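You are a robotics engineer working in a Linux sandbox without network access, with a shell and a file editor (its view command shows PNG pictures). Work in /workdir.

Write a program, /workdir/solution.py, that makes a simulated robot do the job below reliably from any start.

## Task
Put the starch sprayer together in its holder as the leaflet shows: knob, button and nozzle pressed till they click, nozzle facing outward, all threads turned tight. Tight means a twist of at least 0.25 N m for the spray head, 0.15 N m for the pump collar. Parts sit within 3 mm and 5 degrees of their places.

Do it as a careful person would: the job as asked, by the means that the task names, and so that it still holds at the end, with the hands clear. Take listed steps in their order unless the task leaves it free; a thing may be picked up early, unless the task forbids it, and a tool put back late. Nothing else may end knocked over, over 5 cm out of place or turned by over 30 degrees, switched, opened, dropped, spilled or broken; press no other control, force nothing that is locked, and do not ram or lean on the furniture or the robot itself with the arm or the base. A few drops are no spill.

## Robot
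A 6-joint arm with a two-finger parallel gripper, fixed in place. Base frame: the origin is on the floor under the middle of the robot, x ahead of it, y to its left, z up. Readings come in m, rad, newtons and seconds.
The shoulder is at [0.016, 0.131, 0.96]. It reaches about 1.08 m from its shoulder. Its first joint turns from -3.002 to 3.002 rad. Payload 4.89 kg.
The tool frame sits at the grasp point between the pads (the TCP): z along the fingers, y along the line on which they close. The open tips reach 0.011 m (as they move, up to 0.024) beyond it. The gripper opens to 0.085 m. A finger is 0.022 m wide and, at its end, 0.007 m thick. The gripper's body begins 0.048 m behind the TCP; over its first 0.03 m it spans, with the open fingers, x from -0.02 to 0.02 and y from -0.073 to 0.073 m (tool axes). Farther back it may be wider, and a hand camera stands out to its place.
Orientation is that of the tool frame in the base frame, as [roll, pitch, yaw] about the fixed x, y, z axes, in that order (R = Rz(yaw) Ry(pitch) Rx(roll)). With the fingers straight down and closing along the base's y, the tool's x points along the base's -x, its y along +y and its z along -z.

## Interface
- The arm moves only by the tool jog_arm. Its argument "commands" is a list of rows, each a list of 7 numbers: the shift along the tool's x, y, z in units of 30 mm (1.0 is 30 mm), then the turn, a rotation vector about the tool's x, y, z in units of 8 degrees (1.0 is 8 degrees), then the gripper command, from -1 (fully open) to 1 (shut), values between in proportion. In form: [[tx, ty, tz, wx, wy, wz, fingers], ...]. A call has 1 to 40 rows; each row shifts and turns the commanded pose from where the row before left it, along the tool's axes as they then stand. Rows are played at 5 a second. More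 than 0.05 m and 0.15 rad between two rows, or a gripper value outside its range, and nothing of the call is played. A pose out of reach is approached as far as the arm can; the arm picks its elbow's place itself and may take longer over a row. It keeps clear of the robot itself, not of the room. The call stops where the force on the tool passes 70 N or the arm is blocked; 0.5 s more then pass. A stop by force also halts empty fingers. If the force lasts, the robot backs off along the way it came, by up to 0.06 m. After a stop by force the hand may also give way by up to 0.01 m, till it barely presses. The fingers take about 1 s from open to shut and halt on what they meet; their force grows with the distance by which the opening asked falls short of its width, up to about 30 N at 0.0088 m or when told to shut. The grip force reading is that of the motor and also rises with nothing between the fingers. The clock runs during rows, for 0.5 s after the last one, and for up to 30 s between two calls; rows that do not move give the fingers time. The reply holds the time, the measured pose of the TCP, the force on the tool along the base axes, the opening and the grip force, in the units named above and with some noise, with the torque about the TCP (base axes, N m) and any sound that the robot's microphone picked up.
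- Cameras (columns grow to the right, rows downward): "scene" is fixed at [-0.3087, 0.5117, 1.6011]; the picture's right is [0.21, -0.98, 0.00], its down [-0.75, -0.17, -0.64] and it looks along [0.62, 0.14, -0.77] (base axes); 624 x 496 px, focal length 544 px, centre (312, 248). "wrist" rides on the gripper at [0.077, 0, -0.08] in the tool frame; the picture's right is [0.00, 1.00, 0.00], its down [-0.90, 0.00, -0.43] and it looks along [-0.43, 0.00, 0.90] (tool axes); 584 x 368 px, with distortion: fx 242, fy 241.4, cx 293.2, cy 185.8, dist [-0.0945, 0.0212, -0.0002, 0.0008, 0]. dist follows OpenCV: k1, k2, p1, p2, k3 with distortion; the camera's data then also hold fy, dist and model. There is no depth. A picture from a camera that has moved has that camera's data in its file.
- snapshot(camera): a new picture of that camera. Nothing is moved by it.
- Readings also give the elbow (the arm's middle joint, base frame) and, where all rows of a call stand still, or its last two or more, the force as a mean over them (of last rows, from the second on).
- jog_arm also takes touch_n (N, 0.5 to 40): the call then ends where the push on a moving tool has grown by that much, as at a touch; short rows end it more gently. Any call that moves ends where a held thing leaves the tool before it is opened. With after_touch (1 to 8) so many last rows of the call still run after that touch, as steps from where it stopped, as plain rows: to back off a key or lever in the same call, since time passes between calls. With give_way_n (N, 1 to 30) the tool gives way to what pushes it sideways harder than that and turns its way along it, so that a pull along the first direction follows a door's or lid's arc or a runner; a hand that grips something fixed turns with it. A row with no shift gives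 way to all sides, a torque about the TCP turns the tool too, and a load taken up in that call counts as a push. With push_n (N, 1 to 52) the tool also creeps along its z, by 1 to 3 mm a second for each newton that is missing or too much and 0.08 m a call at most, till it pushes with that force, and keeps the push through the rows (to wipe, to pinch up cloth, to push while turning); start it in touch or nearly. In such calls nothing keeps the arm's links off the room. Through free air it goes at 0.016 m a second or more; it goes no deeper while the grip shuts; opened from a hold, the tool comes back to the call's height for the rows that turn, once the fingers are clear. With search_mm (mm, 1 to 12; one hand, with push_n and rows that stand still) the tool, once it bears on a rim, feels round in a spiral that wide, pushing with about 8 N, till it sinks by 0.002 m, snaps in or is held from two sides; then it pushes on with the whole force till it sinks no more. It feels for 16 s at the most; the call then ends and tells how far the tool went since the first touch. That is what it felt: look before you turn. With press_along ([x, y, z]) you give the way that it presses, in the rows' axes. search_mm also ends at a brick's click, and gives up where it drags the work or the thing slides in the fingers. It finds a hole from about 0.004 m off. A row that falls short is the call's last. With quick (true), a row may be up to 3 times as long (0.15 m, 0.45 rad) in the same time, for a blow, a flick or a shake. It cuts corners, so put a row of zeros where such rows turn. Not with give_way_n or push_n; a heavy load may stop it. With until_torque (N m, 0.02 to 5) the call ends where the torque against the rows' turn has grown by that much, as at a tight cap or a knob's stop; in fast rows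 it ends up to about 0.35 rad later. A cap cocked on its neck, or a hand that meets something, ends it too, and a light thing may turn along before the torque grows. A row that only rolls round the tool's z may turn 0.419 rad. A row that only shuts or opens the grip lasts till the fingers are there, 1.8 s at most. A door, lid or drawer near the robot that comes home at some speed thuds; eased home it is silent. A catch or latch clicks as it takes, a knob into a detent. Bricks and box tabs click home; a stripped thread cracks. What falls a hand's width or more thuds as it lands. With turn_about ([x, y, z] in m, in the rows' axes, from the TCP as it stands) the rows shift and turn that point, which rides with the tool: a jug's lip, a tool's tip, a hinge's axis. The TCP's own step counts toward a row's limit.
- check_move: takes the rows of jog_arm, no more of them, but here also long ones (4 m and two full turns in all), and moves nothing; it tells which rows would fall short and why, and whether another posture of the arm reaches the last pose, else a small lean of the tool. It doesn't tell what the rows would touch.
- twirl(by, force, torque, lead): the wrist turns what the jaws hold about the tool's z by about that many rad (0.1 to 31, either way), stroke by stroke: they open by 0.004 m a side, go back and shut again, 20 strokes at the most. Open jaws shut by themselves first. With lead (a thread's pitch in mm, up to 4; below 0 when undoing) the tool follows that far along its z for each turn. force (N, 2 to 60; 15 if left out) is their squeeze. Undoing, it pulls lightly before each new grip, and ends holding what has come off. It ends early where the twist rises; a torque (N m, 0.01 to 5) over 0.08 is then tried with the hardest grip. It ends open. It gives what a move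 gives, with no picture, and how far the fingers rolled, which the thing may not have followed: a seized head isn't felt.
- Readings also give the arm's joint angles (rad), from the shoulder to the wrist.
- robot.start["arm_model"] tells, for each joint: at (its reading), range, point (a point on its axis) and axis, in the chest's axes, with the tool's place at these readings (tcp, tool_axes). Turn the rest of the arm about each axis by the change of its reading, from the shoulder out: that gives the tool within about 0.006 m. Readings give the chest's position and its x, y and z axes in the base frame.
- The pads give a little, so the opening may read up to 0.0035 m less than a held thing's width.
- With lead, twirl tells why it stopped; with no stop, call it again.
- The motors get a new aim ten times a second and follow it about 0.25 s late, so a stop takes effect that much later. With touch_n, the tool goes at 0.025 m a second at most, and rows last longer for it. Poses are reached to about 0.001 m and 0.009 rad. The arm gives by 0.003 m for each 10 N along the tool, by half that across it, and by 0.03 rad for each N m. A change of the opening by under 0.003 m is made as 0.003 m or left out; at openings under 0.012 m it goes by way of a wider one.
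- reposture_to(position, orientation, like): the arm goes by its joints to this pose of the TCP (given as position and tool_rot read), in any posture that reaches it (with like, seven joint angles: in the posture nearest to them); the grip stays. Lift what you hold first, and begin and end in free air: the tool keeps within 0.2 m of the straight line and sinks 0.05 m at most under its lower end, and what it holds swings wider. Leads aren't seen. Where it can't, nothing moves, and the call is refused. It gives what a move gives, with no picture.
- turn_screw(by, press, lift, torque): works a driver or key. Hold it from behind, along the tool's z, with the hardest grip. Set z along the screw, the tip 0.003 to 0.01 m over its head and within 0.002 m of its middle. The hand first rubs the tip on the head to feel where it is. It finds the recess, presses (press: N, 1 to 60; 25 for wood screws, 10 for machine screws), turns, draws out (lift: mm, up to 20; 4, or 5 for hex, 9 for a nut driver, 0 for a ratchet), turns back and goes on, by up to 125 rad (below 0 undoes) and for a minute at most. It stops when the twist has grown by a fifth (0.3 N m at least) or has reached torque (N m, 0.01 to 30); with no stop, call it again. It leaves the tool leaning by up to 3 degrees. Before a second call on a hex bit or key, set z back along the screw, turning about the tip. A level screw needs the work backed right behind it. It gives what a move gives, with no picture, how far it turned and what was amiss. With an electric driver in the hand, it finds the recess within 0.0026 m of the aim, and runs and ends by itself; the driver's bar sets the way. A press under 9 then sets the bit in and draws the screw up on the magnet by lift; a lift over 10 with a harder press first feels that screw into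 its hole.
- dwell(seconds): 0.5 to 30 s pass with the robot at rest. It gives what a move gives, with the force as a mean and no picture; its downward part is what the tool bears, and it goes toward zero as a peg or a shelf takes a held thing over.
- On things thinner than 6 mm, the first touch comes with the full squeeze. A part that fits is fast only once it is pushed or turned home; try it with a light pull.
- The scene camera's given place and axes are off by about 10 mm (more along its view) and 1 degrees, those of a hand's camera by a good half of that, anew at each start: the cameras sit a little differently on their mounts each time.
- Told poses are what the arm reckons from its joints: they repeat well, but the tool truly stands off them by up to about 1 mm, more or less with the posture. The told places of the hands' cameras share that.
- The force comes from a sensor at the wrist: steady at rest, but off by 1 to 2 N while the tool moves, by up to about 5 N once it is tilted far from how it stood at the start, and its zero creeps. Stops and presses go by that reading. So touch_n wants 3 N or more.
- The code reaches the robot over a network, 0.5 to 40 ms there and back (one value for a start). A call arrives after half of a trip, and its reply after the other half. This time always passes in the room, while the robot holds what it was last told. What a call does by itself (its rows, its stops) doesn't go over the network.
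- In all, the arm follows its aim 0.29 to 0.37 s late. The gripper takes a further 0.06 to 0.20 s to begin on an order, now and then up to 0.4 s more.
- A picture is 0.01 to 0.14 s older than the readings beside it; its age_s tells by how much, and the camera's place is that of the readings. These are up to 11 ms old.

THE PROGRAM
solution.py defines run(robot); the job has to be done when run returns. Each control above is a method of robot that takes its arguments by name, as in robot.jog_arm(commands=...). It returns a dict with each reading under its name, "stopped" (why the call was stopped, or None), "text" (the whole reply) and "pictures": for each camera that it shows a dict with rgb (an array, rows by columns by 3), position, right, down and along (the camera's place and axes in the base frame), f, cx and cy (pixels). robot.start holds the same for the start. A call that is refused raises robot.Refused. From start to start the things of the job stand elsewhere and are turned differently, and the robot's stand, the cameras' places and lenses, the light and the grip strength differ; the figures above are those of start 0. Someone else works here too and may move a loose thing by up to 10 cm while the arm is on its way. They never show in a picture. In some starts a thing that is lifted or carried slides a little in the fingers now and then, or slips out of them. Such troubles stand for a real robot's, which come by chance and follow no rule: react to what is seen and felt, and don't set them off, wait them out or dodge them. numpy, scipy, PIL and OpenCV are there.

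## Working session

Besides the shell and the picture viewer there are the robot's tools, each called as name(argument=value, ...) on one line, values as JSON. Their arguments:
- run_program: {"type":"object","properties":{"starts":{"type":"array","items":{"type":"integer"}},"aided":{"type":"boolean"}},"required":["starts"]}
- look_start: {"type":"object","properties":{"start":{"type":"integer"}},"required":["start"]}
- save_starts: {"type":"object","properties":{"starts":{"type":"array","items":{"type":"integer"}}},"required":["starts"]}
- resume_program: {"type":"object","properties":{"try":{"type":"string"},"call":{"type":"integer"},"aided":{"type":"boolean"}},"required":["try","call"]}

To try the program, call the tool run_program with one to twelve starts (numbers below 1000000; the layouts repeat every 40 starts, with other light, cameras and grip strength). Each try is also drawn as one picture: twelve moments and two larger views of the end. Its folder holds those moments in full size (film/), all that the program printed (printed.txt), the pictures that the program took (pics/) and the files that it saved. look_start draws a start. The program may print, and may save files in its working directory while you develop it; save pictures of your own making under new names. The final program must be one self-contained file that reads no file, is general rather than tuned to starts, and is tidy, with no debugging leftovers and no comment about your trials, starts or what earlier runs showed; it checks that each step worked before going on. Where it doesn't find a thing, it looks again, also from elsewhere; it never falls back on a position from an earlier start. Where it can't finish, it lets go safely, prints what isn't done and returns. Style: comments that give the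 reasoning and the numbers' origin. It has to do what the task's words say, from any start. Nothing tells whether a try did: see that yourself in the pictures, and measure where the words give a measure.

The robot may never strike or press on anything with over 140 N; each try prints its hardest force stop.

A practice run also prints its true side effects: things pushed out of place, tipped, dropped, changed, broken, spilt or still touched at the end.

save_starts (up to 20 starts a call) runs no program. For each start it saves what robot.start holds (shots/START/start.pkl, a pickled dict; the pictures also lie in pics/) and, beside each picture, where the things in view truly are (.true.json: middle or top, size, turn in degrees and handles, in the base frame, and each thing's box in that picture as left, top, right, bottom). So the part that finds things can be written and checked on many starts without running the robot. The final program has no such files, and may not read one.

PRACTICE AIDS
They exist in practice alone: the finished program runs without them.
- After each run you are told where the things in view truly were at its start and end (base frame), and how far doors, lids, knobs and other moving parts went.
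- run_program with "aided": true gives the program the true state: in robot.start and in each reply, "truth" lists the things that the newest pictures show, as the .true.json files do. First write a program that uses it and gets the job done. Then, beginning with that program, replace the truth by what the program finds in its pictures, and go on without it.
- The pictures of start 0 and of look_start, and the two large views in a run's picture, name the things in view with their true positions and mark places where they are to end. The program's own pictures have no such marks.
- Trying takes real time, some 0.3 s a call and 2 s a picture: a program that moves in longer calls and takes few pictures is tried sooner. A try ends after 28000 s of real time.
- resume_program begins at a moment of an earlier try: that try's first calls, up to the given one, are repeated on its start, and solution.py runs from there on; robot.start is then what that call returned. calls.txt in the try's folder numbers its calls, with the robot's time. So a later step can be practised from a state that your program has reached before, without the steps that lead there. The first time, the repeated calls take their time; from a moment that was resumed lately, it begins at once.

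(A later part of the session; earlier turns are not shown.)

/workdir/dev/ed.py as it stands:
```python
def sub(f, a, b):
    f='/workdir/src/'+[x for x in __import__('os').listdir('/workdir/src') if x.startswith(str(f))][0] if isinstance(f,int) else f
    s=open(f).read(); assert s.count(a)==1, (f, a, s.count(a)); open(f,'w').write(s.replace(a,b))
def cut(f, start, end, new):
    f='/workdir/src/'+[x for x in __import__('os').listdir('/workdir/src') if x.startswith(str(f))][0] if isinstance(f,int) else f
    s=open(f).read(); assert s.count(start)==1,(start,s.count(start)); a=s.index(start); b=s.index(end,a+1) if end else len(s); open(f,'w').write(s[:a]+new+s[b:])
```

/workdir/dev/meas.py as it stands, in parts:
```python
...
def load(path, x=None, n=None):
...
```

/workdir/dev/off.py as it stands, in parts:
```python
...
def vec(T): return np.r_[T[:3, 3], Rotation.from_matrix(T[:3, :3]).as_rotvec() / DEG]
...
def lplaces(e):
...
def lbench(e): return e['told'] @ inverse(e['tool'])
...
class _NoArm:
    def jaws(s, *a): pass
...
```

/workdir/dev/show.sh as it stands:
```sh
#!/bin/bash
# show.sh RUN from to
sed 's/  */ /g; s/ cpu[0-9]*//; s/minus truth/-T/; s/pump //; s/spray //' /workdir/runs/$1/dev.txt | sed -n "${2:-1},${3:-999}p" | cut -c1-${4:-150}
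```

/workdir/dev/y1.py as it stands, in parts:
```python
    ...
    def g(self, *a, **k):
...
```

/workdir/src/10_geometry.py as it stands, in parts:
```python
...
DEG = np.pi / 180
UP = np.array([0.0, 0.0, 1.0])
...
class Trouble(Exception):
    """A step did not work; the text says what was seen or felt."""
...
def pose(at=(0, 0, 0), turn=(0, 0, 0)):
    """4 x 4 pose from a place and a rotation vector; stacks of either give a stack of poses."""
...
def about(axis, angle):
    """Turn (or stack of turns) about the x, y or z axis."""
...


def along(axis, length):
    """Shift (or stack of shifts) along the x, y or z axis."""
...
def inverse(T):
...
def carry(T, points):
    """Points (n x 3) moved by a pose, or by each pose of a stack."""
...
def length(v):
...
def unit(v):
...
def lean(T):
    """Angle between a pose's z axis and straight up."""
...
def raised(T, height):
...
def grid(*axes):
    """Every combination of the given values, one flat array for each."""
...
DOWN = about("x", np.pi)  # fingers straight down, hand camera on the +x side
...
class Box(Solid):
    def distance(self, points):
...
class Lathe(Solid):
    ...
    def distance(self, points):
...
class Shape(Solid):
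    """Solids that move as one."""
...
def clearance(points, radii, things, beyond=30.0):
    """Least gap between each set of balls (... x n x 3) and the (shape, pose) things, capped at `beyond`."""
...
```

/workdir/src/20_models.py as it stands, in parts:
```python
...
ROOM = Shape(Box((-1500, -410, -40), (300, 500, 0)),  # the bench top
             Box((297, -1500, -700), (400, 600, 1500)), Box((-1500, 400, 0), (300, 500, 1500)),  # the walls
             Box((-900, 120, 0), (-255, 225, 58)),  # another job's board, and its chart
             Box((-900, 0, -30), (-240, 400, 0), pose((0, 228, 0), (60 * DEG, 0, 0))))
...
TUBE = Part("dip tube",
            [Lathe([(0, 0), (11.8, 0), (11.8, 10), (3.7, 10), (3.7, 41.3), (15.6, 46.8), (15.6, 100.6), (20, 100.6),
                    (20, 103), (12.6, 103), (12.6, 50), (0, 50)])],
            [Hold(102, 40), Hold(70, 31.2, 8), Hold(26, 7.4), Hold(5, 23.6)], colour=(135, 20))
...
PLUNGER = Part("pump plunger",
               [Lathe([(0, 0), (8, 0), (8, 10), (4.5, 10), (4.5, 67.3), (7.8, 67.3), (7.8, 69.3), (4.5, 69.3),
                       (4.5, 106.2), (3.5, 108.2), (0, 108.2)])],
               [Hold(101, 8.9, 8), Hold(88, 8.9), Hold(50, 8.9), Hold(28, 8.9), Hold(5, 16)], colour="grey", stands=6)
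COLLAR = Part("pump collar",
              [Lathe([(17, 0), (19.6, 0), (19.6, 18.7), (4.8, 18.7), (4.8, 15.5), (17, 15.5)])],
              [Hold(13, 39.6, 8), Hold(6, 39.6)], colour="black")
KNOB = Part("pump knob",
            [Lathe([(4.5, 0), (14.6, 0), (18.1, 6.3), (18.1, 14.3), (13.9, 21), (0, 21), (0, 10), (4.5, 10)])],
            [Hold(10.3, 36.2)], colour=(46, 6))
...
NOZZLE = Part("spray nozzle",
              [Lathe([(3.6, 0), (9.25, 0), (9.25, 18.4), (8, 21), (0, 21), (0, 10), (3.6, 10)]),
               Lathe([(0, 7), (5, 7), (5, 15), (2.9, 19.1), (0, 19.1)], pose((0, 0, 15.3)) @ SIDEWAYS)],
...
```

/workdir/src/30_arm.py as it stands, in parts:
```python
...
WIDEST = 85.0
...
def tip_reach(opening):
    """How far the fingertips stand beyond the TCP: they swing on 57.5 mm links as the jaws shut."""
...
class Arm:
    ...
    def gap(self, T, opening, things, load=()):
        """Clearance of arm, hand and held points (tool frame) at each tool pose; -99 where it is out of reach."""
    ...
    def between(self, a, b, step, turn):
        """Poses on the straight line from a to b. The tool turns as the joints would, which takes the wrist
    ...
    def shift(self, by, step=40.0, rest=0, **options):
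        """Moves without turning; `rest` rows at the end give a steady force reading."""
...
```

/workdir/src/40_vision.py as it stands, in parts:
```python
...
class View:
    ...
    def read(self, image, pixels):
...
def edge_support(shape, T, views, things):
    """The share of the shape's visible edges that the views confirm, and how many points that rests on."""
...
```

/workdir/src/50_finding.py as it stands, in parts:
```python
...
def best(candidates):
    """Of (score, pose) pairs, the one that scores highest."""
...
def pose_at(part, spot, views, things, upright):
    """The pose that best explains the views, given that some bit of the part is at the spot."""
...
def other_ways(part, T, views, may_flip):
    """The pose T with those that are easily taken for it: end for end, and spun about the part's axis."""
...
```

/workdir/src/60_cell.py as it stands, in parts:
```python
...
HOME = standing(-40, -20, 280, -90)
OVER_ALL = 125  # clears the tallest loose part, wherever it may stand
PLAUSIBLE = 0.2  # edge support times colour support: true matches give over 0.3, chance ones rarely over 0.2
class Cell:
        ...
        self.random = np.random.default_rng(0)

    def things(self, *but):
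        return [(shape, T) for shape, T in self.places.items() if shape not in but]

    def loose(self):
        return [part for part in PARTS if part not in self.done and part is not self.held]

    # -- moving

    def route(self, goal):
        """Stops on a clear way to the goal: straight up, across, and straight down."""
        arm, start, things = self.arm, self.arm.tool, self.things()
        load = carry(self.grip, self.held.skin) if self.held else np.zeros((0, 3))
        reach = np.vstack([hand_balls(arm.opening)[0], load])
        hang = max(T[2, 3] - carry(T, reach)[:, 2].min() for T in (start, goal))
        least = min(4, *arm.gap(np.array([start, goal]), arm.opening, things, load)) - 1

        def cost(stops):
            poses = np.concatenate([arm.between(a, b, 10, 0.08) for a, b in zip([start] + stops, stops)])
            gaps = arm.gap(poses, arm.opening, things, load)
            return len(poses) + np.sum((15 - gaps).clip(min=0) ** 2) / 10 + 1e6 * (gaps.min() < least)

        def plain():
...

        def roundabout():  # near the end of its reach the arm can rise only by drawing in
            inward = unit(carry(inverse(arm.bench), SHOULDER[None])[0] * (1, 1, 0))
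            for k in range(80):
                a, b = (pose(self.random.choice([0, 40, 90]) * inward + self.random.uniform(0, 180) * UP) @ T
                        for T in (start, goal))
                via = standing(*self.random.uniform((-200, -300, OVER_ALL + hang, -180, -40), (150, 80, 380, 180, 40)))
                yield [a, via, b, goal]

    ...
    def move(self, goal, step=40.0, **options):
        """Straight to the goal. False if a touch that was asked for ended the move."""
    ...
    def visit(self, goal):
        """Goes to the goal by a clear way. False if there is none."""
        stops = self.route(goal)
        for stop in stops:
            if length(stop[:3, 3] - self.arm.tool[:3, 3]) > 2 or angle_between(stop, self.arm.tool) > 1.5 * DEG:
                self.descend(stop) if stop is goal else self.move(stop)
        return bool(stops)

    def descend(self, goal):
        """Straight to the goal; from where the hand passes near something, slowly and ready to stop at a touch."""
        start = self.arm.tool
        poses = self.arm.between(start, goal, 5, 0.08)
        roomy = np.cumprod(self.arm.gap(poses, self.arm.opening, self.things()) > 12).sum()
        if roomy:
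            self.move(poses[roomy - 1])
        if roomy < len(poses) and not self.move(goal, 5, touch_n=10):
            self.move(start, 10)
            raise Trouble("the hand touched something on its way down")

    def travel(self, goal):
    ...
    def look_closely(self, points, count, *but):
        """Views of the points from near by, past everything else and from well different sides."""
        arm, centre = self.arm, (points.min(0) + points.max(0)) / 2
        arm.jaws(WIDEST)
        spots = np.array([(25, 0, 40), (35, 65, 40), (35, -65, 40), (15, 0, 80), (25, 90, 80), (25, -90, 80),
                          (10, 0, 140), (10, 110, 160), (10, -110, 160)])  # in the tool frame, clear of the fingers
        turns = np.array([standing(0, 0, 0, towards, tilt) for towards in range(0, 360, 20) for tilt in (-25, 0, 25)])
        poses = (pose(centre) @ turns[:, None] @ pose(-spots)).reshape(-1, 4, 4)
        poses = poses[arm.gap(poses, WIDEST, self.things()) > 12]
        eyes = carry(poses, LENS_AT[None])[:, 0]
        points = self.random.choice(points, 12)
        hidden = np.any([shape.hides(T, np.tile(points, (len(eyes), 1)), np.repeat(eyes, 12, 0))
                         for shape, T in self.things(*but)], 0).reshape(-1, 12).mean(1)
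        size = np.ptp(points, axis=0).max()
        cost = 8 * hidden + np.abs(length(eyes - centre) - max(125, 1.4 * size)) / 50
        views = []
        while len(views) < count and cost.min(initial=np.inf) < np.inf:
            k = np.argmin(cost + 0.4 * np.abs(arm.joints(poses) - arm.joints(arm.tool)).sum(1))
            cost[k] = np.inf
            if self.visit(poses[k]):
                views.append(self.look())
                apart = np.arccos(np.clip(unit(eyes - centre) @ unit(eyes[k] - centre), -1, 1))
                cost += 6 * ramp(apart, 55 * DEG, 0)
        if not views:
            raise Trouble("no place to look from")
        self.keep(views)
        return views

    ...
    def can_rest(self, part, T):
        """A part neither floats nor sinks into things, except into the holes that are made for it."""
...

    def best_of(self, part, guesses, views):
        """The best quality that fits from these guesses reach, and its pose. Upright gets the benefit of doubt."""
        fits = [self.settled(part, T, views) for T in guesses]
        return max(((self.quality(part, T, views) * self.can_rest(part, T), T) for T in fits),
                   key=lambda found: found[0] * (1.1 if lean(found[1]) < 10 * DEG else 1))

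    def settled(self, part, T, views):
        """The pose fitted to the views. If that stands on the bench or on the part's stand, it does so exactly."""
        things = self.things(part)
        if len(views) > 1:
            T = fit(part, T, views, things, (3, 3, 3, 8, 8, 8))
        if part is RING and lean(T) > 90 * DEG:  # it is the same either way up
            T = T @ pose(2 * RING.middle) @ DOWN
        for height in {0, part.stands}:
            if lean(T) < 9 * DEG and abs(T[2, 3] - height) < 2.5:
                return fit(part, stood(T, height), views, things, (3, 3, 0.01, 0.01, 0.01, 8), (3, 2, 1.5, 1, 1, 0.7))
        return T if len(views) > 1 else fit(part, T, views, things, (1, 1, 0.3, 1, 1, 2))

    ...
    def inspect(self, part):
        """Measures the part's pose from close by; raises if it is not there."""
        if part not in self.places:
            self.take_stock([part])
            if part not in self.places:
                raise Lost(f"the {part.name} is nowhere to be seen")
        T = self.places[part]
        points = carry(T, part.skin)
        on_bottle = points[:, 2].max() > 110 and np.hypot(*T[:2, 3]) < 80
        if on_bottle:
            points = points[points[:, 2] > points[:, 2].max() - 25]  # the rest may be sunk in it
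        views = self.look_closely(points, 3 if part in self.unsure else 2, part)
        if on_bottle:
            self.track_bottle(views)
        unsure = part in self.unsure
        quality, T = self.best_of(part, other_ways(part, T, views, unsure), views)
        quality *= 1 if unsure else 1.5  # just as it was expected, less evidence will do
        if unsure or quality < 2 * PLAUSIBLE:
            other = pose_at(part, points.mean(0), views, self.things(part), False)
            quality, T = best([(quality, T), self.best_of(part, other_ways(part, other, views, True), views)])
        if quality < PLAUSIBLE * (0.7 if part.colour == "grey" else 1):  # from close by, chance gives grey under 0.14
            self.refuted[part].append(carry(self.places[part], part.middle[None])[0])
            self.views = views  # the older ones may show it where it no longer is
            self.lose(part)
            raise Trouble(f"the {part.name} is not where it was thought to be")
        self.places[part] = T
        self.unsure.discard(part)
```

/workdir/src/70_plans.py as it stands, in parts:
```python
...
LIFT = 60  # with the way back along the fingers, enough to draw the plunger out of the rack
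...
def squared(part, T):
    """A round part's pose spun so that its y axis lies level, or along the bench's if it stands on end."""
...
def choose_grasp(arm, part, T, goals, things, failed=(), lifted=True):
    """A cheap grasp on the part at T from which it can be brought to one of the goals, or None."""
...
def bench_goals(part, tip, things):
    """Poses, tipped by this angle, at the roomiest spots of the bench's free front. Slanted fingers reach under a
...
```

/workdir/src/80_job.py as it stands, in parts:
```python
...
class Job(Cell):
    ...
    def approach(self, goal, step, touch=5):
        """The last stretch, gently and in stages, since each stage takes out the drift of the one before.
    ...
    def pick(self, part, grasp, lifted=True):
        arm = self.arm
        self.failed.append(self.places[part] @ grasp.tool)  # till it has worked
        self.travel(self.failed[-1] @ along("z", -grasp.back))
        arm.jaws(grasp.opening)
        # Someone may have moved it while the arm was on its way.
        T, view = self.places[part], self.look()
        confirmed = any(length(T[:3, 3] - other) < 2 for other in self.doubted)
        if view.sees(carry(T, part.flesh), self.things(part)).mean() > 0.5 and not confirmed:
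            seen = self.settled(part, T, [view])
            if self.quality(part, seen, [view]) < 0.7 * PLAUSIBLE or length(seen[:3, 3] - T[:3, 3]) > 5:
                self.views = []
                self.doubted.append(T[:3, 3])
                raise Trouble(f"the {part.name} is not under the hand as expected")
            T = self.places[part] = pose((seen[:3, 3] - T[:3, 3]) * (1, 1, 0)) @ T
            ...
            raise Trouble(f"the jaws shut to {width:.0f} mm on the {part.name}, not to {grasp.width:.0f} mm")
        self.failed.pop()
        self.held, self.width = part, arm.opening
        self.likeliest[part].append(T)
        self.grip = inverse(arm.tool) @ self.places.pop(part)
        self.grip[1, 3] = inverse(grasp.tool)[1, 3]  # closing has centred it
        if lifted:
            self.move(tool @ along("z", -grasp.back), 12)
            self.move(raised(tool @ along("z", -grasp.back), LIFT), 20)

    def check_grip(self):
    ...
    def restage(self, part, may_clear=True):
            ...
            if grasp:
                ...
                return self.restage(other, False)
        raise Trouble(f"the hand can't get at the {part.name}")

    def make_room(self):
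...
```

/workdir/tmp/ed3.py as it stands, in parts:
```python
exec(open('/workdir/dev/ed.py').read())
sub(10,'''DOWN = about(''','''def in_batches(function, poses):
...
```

View /workdir/tmp/e2.png

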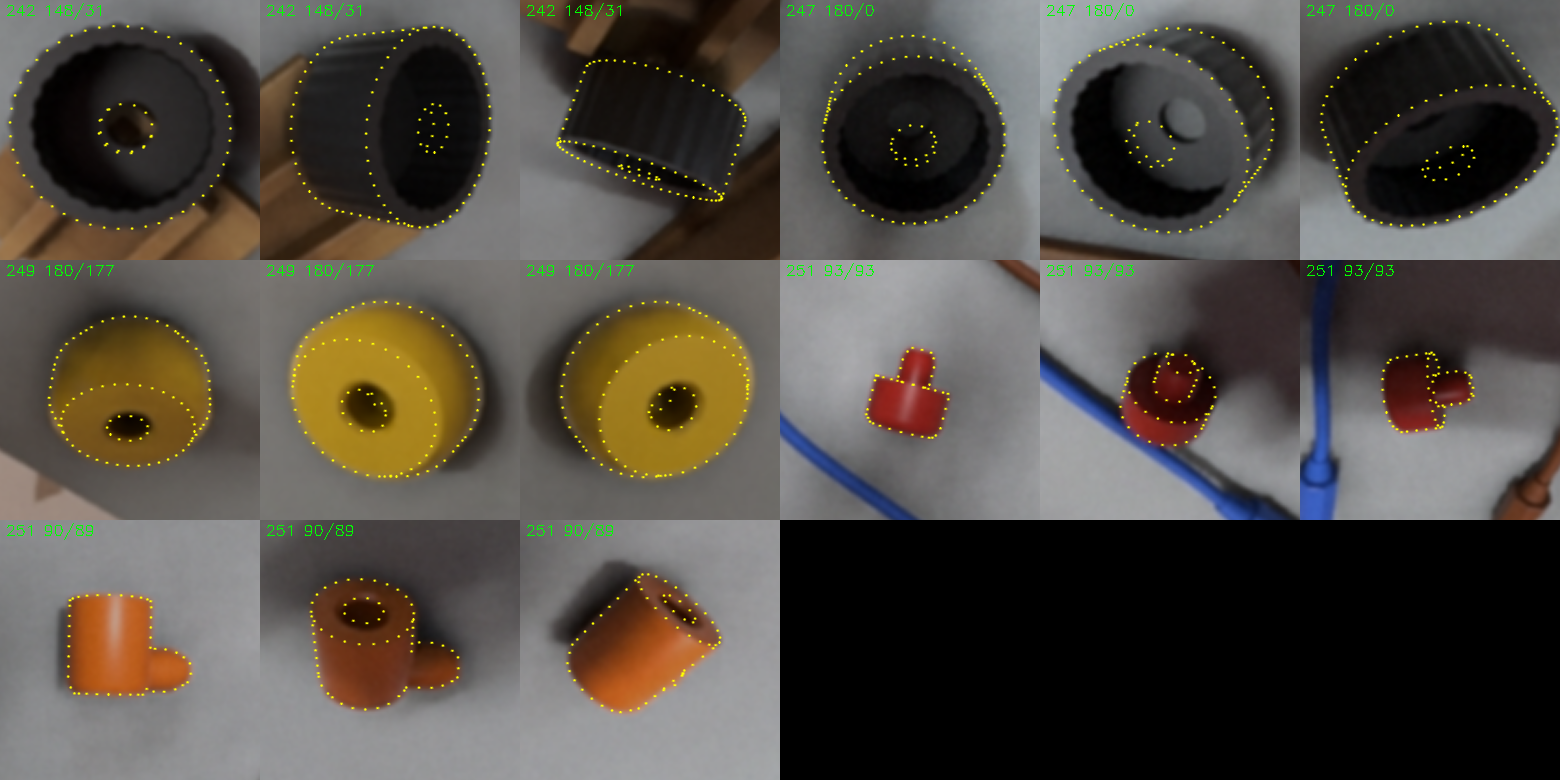

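```bash
cd /workdir; python3 - <<'EOF'
exec(open('/workdir/dev/ed.py').read())
sub(20,"[(17, 0), (19.6, 0), (19.6, 18.7), (4.8, 18.7), (4.8, 15.5), (17, 15.5)]","[(16.1, 0), (19.6, 0), (19.6, 18.3), (4.9, 18.3), (4.9, 15.1), (16.1, 15.1)]")
sub(20,"[(4.5, 0), (14.6, 0), (18.1, 6.3), (18.1, 14.3), (13.9, 21), (0, 21), (0, 10), (4.5, 10)]","[(5.1, 0), (14.6, 0), (18.1, 6.3), (18.1, 14.3), (13.9, 21), (0, 21), (0, 10), (5.1, 10)]")
sub(20,"[(3.6, 0), (9.25, 0), (9.25, 18.4), (8, 21), (0, 21), (0, 10), (3.6, 10)]","[(4.2, 0), (9.25, 0), (9.25, 18.4), (8, 21), (0, 21), (0, 10), (4.2, 10)]")
EOF
dev/show.sh 028_start254 3 48 140; echo ....; grep -n -A14 "INJECT drop pump plunger" runs/028_start255/dev.txt | sed 's/  */ /g; s/ cpu[0-9]*//' | cut -c1-140;  grep -n "pick pump plunger" runs/028_start255/dev.txt | sed 's/  */ /g' | cut -c1-140
```

```text
[32 40s] stock 9 tube:-67,-170,-0/0 ring:110,-85,13/0 head:-3,135,-0/0 barrel:23,-130,0/0 plunger:-150,120,6/0 collar:-83,-29,0/0 knob:202,4
[39 59s] bottle -0.2 0.1 0.3 -0.1 -0.1 -0.0 true [-0. 0.7 62.8]
[49 69s] inspect dip tube -67.2 -170.1 -0.0 -0.0 0.0 148.4 q 0.35 | -T [-1. 0.3 0.7] tilt 0/0 yaw 148/-93
[49 69s] pick dip tube tilt 0 cost 4.2 open 58 w 40
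[56 79s] approach True [-0.5 0.5 -0.3] F [ 0.2 -0.4 0.2]
[59 83s] held 40.2
[59 83s] insert
[60 84s] INJECT drop dip tube [ -65. -171. 105.]
[64 90s] insert TROUBLE the dip tube left the fingers
[64 90s] recover
[83 113s] stock 6 tube:-58,-157,13/86
[98 132s] inspect dip tube -57.7 -157.3 12.2 90.0 4.0 -55.7 q 0.46 | -T [0.2 0.2 0.4] tilt 86/86 yaw -36/-40
[98 132s] pick dip tube tilt 16 cost 13.4 open 58 w 40
[106 148s] approach True [-0. 0.5 0.9] F [0.2 0.1 1.4]
[109 152s] held 40.2
[109 152s] insert
[113 159s] insert TROUBLE the dip tube left the fingers
[113 159s] recover
[132 182s] stock 6 tube:-87,-214,13/86
[147 201s] inspect dip tube -87.4 -214.2 12.3 95.0 17.3 -83.3 q 0.47 | -T [-0.1 -0.2 0.6] tilt 86/86 yaw -51/140
[147 201s] pick dip tube tilt 27 cost 14.2 open 58 w 40
[155 222s] approach True [ 0.5 -0.3 0.4] F [-0.1 0.1 2. ]
[158 227s] held 39.4
[158 227s] insert
[162 235s] insert TROUBLE the dip tube left the fingers
[162 235s] recover
[181 259s] stock 6 tube:216,-292,87/136 barrel:33,-119,10/73
[198 286s] inspect TROUBLE the dip tube is not where it was thought to be
[198 286s] recover
[272 418s] stock 18 tube:227,-252,79/129 barrel:33,-119,10/73
[289 448s] inspect TROUBLE the dip tube is not where it was thought to be
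[289 448s] recover
[332 522s] stock 15 tube:287,-218,16/88 barrel:33,-119,10/73
[347 553s] inspect TROUBLE the dip tube is not where it was thought to be
[347 553s] recover
[367 578s] stock 9 tube:290,-219,12/86 barrel:33,-119,10/73
[382 605s] inspect dip tube 290.3 -218.8 11.6 44.7 -87.3 88.9 q 0.37 | -T [-0.5 -0. 0.1] tilt 85/86 yaw 166/177
[382 605s] restage
[382 605s] restage TROUBLE the hand can't get at the dip tube
[382 605s] recover
[382 605s] stock 12 barrel:33,-119,10/73
[392 647s] inspect TROUBLE the dip tube is not where it was thought to be
[392 647s] recover
[442 728s] stock 17 tube:290,-219,12/86 barrel:33,-119,10/73
[459 758s] inspect dip tube 290.2 -219.0 11.4 10.0 -111.7 119.4 q 0.34 | -T [-0.3 -0.3 -0.2] tilt 85/86 yaw 173/177
[459 758s] restage
....
75:[351 608s] INJECT drop pump plunger [-23. 16. 169.]
76-[355 616s] insert TROUBLE the pump plunger left the fingers
77-[355 616s] recover
78-[374 641s] stock 6 plunger:-98,99,9/90
79-[387 664s] inspect pump plunger -112.2 32.9 8.8 -78.6 46.5 27.1 q 0.30 | minus truth [0.1 0. 0.9] tilt 90/90 yaw -13/167
80-[387 664s] restage
81-[387 664s] restage TROUBLE the hand can't get at the pump plunger
82-[387 664s] recover
83-[387 664s] stock 9
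84-[398 709s] inspect pump plunger -112.3 33.1 8.8 -79.1 -62.8 -78.7 q 0.21 | minus truth [-0.2 0.3 0.8] tilt 90/90 yaw 76/167
85-[398 709s] restage
86-[398 709s] restage TROUBLE the hand can't get at the pump plunger
87-[398 709s] recover
88-[398 709s] stock 11
89-[408 751s] inspect pump plunger -112.5 33.0 8.1 -78.9 -62.6 -78.8 q 0.25 | minus truth [-0.4 0.2 0.3] tilt 90/90 yaw 70/167
71:[340 591s cpu53] pick pump plunger tilt 0 cost 1.0 open 27 w 9
100:[429 840s cpu261] pick pump plunger tilt 20 cost 19.5 open 15 w 9
105:[439 858s cpu267] pick pump plunger tilt 20 cost 20.3 open 15 w 9
110:[450 880s cpu273] pick pump plunger tilt 20 cost 21.8 open 15 w 9
115:[460 898s cpu280] pick pump plunger tilt 20 cost 22.9 open 15 w 9
125:[480 959s cpu340] pick pump plunger tilt 20 cost 27.2 open 15 w 9
130:[490 977s cpu346] pick pump plunger tilt 20 cost 24.2 open 15 w 9
140:[510 1037s cpu400] pick pump plunger tilt 20 cost 28.5 open 15 w 9
```

```bash
cd /workdir; python3 - <<'EOF'
import cv2,glob,numpy as np
ims=[]
for r in ('028_start254','028_start255'):
    fs=sorted(glob.glob(f'runs/{r}/pics/*wrist.png'),key=lambda f:int(f.split('/')[-1].split('_')[0]))
    ims.append(np.hstack([cv2.imread(f) for f in fs[-3:]]))
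cv2.imwrite('tmp/e2.png',np.vstack(ims))
EOF
```

```text
(no output)
```

View /workdir/tmp/e2.png

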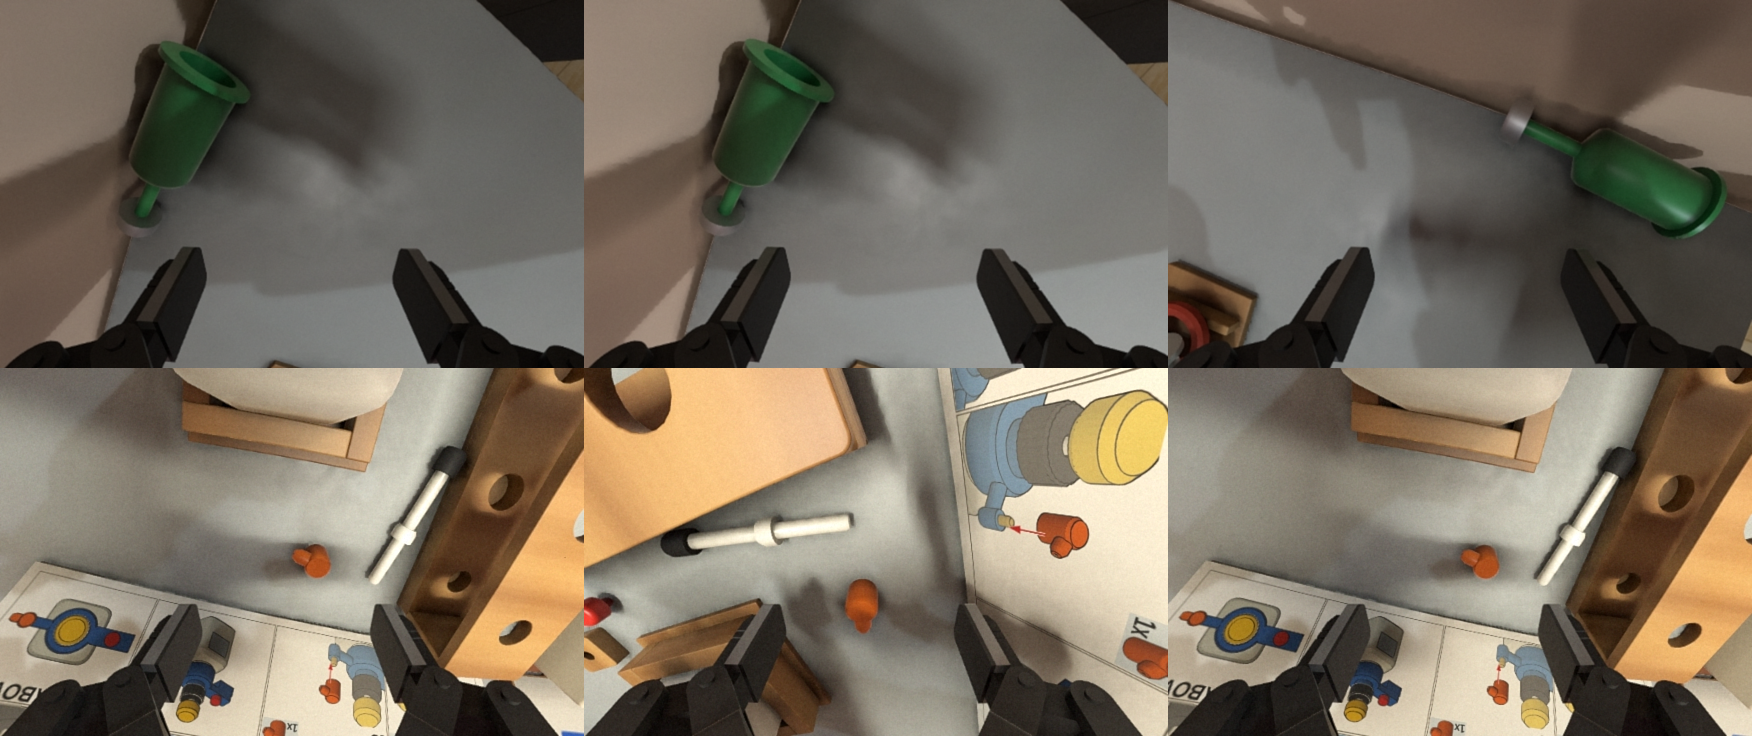

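```bash
cd /workdir; for s in 240 242 249 252 255; do echo == $s; grep -A22 "INJECT drop dip" runs/028_start$s/dev.txt | grep "pick dip\|held\|grip ch\|lower\|TROUBLE" | tail -n +2 | head -5 | sed 's/  */ /g; s/ cpu[0-9]*//' | cut -c1-130; done; python3 - <<'EOF'
exec(open('/workdir/dev/off.py').read())
C=pickle.load(open('runs/028_start254/calls.pkl','rb'))
for n,name,tag,kw,r in C[105:113]+C[155:162]:
    if 'position' in r: print(n,tag,kw,np.round(r['position'],3),np.round(r['tool_rot'],2),r['opening'],r['time_s'],r['stopped'],r.get('heard'))
EOF
```

```text
== 240
[100 137s] pick dip tube tilt 6 cost 14.6 open 58 w 40
[111 160s] held 39.6
[115 166s] grip change [-0.4 -0.1 0. ] [ 0. 0. -0.] | minus truth [0.2 0.6 0.3] tilt 0/2 yaw -105/-35
[124 194s] lower True part [-0. -0.5 33. ]
[157 234s] held 11.5
== 242
[98 141s] pick dip tube tilt 4 cost 11.6 open 49 w 31
[110 168s] held 31.2
[116 179s] grip change [0.5 0.4 0. ] [0. 0. 0.] | minus truth [-1.1 0.9 0. ] tilt 0/1 yaw 140/-178
[137 205s] pick dip tube tilt 0 cost 4.5 open 58 w 40
[147 224s] held 38.8
== 249
[98 141s] pick dip tube tilt 36 cost 12.2 open 58 w 40
[109 162s] held 40.1
[113 170s] grip change [1.4 0.2 0. ] [-0. 0. 0.] | minus truth [-0.4 -0.6 -1.6] tilt 0/0 yaw -135/78
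[122 198s] lower True part [ 0.9 0.8 31.3]
[154 243s] held 11.5
== 252
[94 126s] pick dip tube tilt 16 cost 14.8 open 58 w 40
[105 147s] held 39.0
[109 153s] grip change [-0.4 0.3 0.9] [-0.8 -1.3 0. ] | minus truth [-1.1 1.3 -0.6] tilt 1/0 yaw -105/-63
[118 180s] lower True part [ 0.2 -1.3 29. ]
[151 222s] held 11.2
== 255
[99 146s] pick dip tube tilt 36 cost 12.3 open 58 w 40
[110 167s] held 40.0
[115 177s] grip change [-0. 0.1 0.7] [-0.6 -1.9 0. ] | minus truth [-0. -0.1 -0.1] tilt 2/2 yaw 135/-83
[124 205s] lower True part [-0.1 -0.3 32.9]
[158 254s] held 10.8
106 approach  {'commands': 4, 'touch_n': 5} [0.35 0.31 0.78] [-3.13  0.27 -2.92] 0.0577 147.7 None None
107 pick dip tube {'commands': 1} [0.35 0.31 0.78] [-3.13  0.27 -2.92] 0.0402 149.1 None None
108 pick dip tube {'commands': 3} [0.34 0.3  0.8 ] [ 3.14  0.27 -2.92] 0.0402 150.3 None None
109 pick dip tube {'commands': 4} [0.34 0.3  0.86] [ 3.14  0.27 -2.93] 0.0402 151.7 None None
110 insert dip tube {'commands': 3} [0.34 0.3  0.97] [ 3.14  0.27 -2.93] 0.0402 153.1 None None
111 insert dip tube {'commands': 18} [0.39 0.32 0.98] [2.89 0.1  3.02] 0.0296 154.2 stopped in row 4: the held thing left the tool; the commanded pose is now the measured one thud
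112 insert dip tube {'commands': 4} [0.39 0.32 0.97] [2.89 0.11 3.02] 0.0296 155.7 None None
113 insert dip tube {'seconds': 3} [0.39 0.32 0.97] [2.89 0.11 3.02] 0.0296 159.2 None None
156 pick dip tube {'commands': 1} [0.28 0.31 0.78] [ 2.96 -0.44  0.13] 0.0394 224.2 None None
157 pick dip tube {'commands': 3} [0.27 0.31 0.8 ] [ 2.95 -0.44  0.14] 0.0394 225.4 None None
158 pick dip tube {'commands': 4} [0.27 0.31 0.86] [ 2.95 -0.44  0.14] 0.0394 226.8 None None
159 insert dip tube {'commands': 3} [0.27 0.31 0.98] [ 2.95 -0.44  0.14] 0.0394 228.2 None None
160 insert dip tube {'commands': 19} [0.41 0.34 0.98] [-2.86  0.1  -0.67] 0.0304 230.3 stopped in row 9: the held thing left the tool; the commanded pose is now the measured one thud
161 insert dip tube {'commands': 4} [0.41 0.34 0.98] [-2.86  0.09 -0.67] 0.0304 231.7 None None
162 insert dip tube {'seconds': 3} [0.41 0.34 0.98] [-2.86  0.09 -0.67] 0.0304 235.2 None None
```

```bash
cd /workdir; cat > tmp/ed4.py <<'EOF'
exec(open('/workdir/dev/ed.py').read())
# 1 count-aware choice between fits
cut(60,'''    def best_of(self''','''    def settled(self''','''    def best_of(self, part, guesses, views):
        """The best of the fits from these guesses: its quality and its pose. One that accounts for more edges, like
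        a cap seen from its open side, counts for more, and upright gets the benefit of doubt."""
        def merit(found):
            quality, T = found
            count = edge_support(part, T, views, self.things(part))[1]
            return quality * count ** 0.25 * (1.1 if lean(T) < 10 * DEG else 1)

        fits = [self.settled(part, T, views) for T in guesses]
        return max(((self.quality(part, T, views) * self.can_rest(part, T), T) for T in fits), key=merit)

''')
cut(60,'''        quality, T = self.best_of(part, other_ways(part, T, views, unsure), views)
''','''        if quality < PLAUSIBLE * (0.7''','''        quality, T = self.best_of(part, other_ways(part, T, views, unsure), views)
        quality *= 1 if unsure else 1.5  # just as it was expected, less evidence will do
        if unsure or quality < 2 * PLAUSIBLE:
            other = pose_at(part, points.mean(0), views, self.things(part), False)
            found = self.best_of(part, other_ways(part, other, views, True) + [T] * unsure, views)
            quality, T = found if unsure else best([(quality, T), found])
''')
# 2 look poses leave room to shut the jaws
sub(60,'''        poses = poses[arm.gap(poses, WIDEST, self.things()) > 12]
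''','''        for opening, margin in ((WIDEST, 12), (WIDEST / 2, 5), (0, 5)):  # the jaws may be shut from there
            poses = poses[arm.gap(poses, opening, self.things()) > margin]
''')
sub(80,'''        self.travel(self.failed[-1] @ along("z", -grasp.back))
        arm.jaws(grasp.opening)
''','''        arm.jaws(grasp.opening)
        self.travel(self.failed[-1] @ along("z", -grasp.back))
''')
# 3 carry low
cut(60,'''        def cost(stops):''','''        def roundabout():''','''        # A loose part may have been moved, so the hand stays over the tallest. The lower a load is carried, the
        # less it bounces if it falls; the plunger stays in its rack till it is its turn.
        floor = 22 + max((p.high[2] for p in self.loose() if p is not PLUNGER), default=0) if self.held else OVER_ALL

        def cost(stops):
            poses = np.concatenate([arm.between(a, b, 10, 0.08) for a, b in zip([start] + stops, stops)])
            gaps = arm.gap(poses, arm.opening, things, load)
            rise = (poses[:, 2, 3] - hang - floor).clip(min=0) / 50 * bool(self.held)
            return np.sum(1 + rise + (15 - gaps).clip(min=0) ** 2 / 10) + 1e6 * (gaps.min() < least)

        def plain():
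            for height in hang + np.array([floor, floor + 45, 160, 205, 255]):
                a, b = (raised(T, max(0, height - T[2, 3])) for T in (start, goal))
                across = pose(b[:3, 3] - a[:3, 3])
                yield from ([a, *via, b, goal] for via in ([], [across @ a], [inverse(across) @ b], [HOME]))
                for short in (70, 100, 130) * (goal[2, 3] > a[2, 3] + 20 and bool(self.held)):  # and rise only there
                    near = pose(-short * unit(across[:3, 3] * (1, 1, 0))) @ goal
                    yield [a, raised(near, a[2, 3] - near[2, 3]), near, goal]

''')
sub(60,'''                self.descend(stop) if stop is goal else self.move(stop)
''','''                self.descend(stop) if stop is goal else self.move(stop, self.pace)
''')
sub(60,'''            self.move(poses[roomy - 1])
''','''            self.move(poses[roomy - 1], self.pace)
''')
sub(60,'''    # -- moving

''','''    # -- moving

    @property
    def pace(self):
        """Millimetres a row in free air."""
        return 25.0 if self.held else 40.0

''')
sub(80,'''            self.move(raised(tool @ along("z", -grasp.back), LIFT), 20)
''','''            if clearance(carry(arm.tool @ self.grip, part.skin), 0, self.things()) < 10:
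                self.move(raised(tool @ along("z", -grasp.back), LIFT), 20)
''')
# 4 rolling a part into the open
s=open('/workdir/src/70_plans.py').read().rstrip('\n')+'''


def rolling_out(arm, part, T, things):
    """For a part that lies too near something to be gripped: the tool's pose with the shut fingertips on its back,
    and the stroke that rolls or slides it towards the open. None if the hand has no room even for that."""
    middle, ways = carry(T, part.middle[None])[0], about("z", np.arange(0, 360, 15) * DEG)[:, :3, 0]
    walls = [(Shape(*ROOM.solids[1:]) if shape is ROOM else shape, at) for shape, at in things]
    room = clearance((carry(T, part.flesh) + 25 * ways[:, None])[:, :, None], 0, walls, 70)
    way = ways[np.argmax(room.mean(1) + room.min(1))]
    body = middle + np.column_stack(grid(np.arange(-20, 21.0), np.arange(-20, 21.0), np.arange(0, 56.0)))
    body = body[part.distance(carry(inverse(T), body)) < 0.3]
    back = body[np.argmax(body[:, 2] - 0.3 * length((body - middle)[:, :2]))]
    # A rolling part goes half as fast as the tips, so they start as far behind its back as they can.
    behind, tilt, spin = grid((4, 8, 12, 18), np.arange(0, 51, 10) * DEG, np.arange(4) * np.pi / 2)
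    turns = about("z", np.arctan2(way[1], way[0])) @ about("y", tilt) @ about("z", spin) @ DOWN
    tips = carry(turns, np.column_stack(grid((-11, 11), (-7, 7), [tip_reach(0)])))
    tools = pose(back - np.outer(behind + (tips @ way).min(1), way) - np.outer(tips[..., 2].min(1), UP)) @ turns
    strokes = np.outer(2 * behind + 6, way)
    gaps = np.min([arm.gap(poses, 0, things) for poses in (tools, raised(tools, 25), pose(strokes) @ tools)], 0)
    chosen = np.argmin(np.where(gaps > 1.5, tilt / (15 * DEG) - behind / 4 + 3 / gaps.clip(min=1), np.inf))
    return (tools[chosen], strokes[chosen]) if gaps[chosen] > 1.5 else None
'''
open('/workdir/src/70_plans.py','w').write(s)
sub(80,'''        raise Trouble(f"the hand can't get at the {part.name}")
''','''        self.roll_out(part)

    def roll_out(self, part):
        """Draws a part away from what it lies against, with the fingertips resting lightly on it."""
        arm, plan = self.arm, rolling_out(self.arm, part, self.places[part], self.things(part))
        if plan is None:
            raise Trouble(f"the hand can't get at the {part.name}")
        print(f"drawing the {part.name} into the open")
        tool, stroke = plan
        arm.jaws(0)
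        self.travel(raised(tool, 25))
        self.approach(raised(tool, -8), 1.5, touch=3)
        arm.shift(stroke, step=3, push_n=4, press_along=(-arm.tool[2, :3]).tolist())
        arm.shift(25 * UP, step=12)
        self.places[part] = pose(stroke / 2) @ self.places[part]
        self.unsure.add(part)
        self.views = []
''')
EOF
python3 tmp/ed4.py; cat > tmp/e10.py <<'EOF'
exec(open('/workdir/dev/off.py').read())
class R: pass
def job_at(run,k=-1):
    L=pickle.load(open(f'runs/{run}/log.pkl','rb')); e=[e for e in L if 'places' in e][k]
    e['told']=pose(1000*np.array(e['position']),Rotation.from_euler('xyz',e['tool_rot']).as_rotvec())
    r=R(); r.start=dict(position=e['position'],tool_rot=e['tool_rot'],opening=.085,wrist_force=[0,0,0],stopped=None); job=Job(r); job.arm.bench=lbench(e); job.places=lplaces(e); return job
if __name__=='__main__':
  for run,p in (('028_start254',TUBE),('028_start255',PLUNGER),('027_start238',PLUNGER)):
    job=job_at(run); T=job.places[p]; th=job.things(p)
    for k in range(3):
        t=time.time(); pl=rolling_out(job.arm,p,T,th); print(run,vec(T),pl and (vec(pl[0]),lean(pl[0]@DOWN)/DEG,pl[1]),'%.1fs'%(time.time()-t))
        if not pl: break
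        T=squared(p,pose(pl[1]/2)@T); g=choose_grasp(job.arm,p,T,bench_goals(p,90*DEG,th),th); print('   grasp',g and g.cost)
        if g: break
EOF
OMP_NUM_THREADS=1 timeout 500 python3 tmp/e10.py
```

```text
028_start254 [ 290.01 -218.89   11.64   61.64  -68.27   66.98] (array([ 271.14, -270.95,   58.41,    0.  ,  150.  ,    0.  ]), np.float64(29.99999999999999), array([-22.,   0.,   0.])) 0.0s
   grasp None
028_start254 [ 279.01 -218.89   11.64   61.64  -68.27   66.98] (array([ 270.14, -270.95,   58.41,    0.  ,  150.  ,    0.  ]), np.float64(29.99999999999999), array([-42.,   0.,   0.])) 0.0s
   grasp 8.535765836147922
028_start255 [-112.54   32.9     8.52  -78.95  -62.75  -78.66] (array([ -97.75,   88.18,   38.81,   57.99, -140.  ,   15.54]), np.float64(29.99999999999999), array([29.7, 29.7,  0. ])) 0.0s
   grasp 8.924876709149068
027_start238 [ -98.06   42.26    5.82  -83.28   -0.79 -158.49] (array([-33.51,  54.14,  81.29, 122.05, 122.05, -10.68]), np.float64(9.999999999999975), array([ 0., 14.,  0.])) 0.0s
   grasp 7.843403095378485
```

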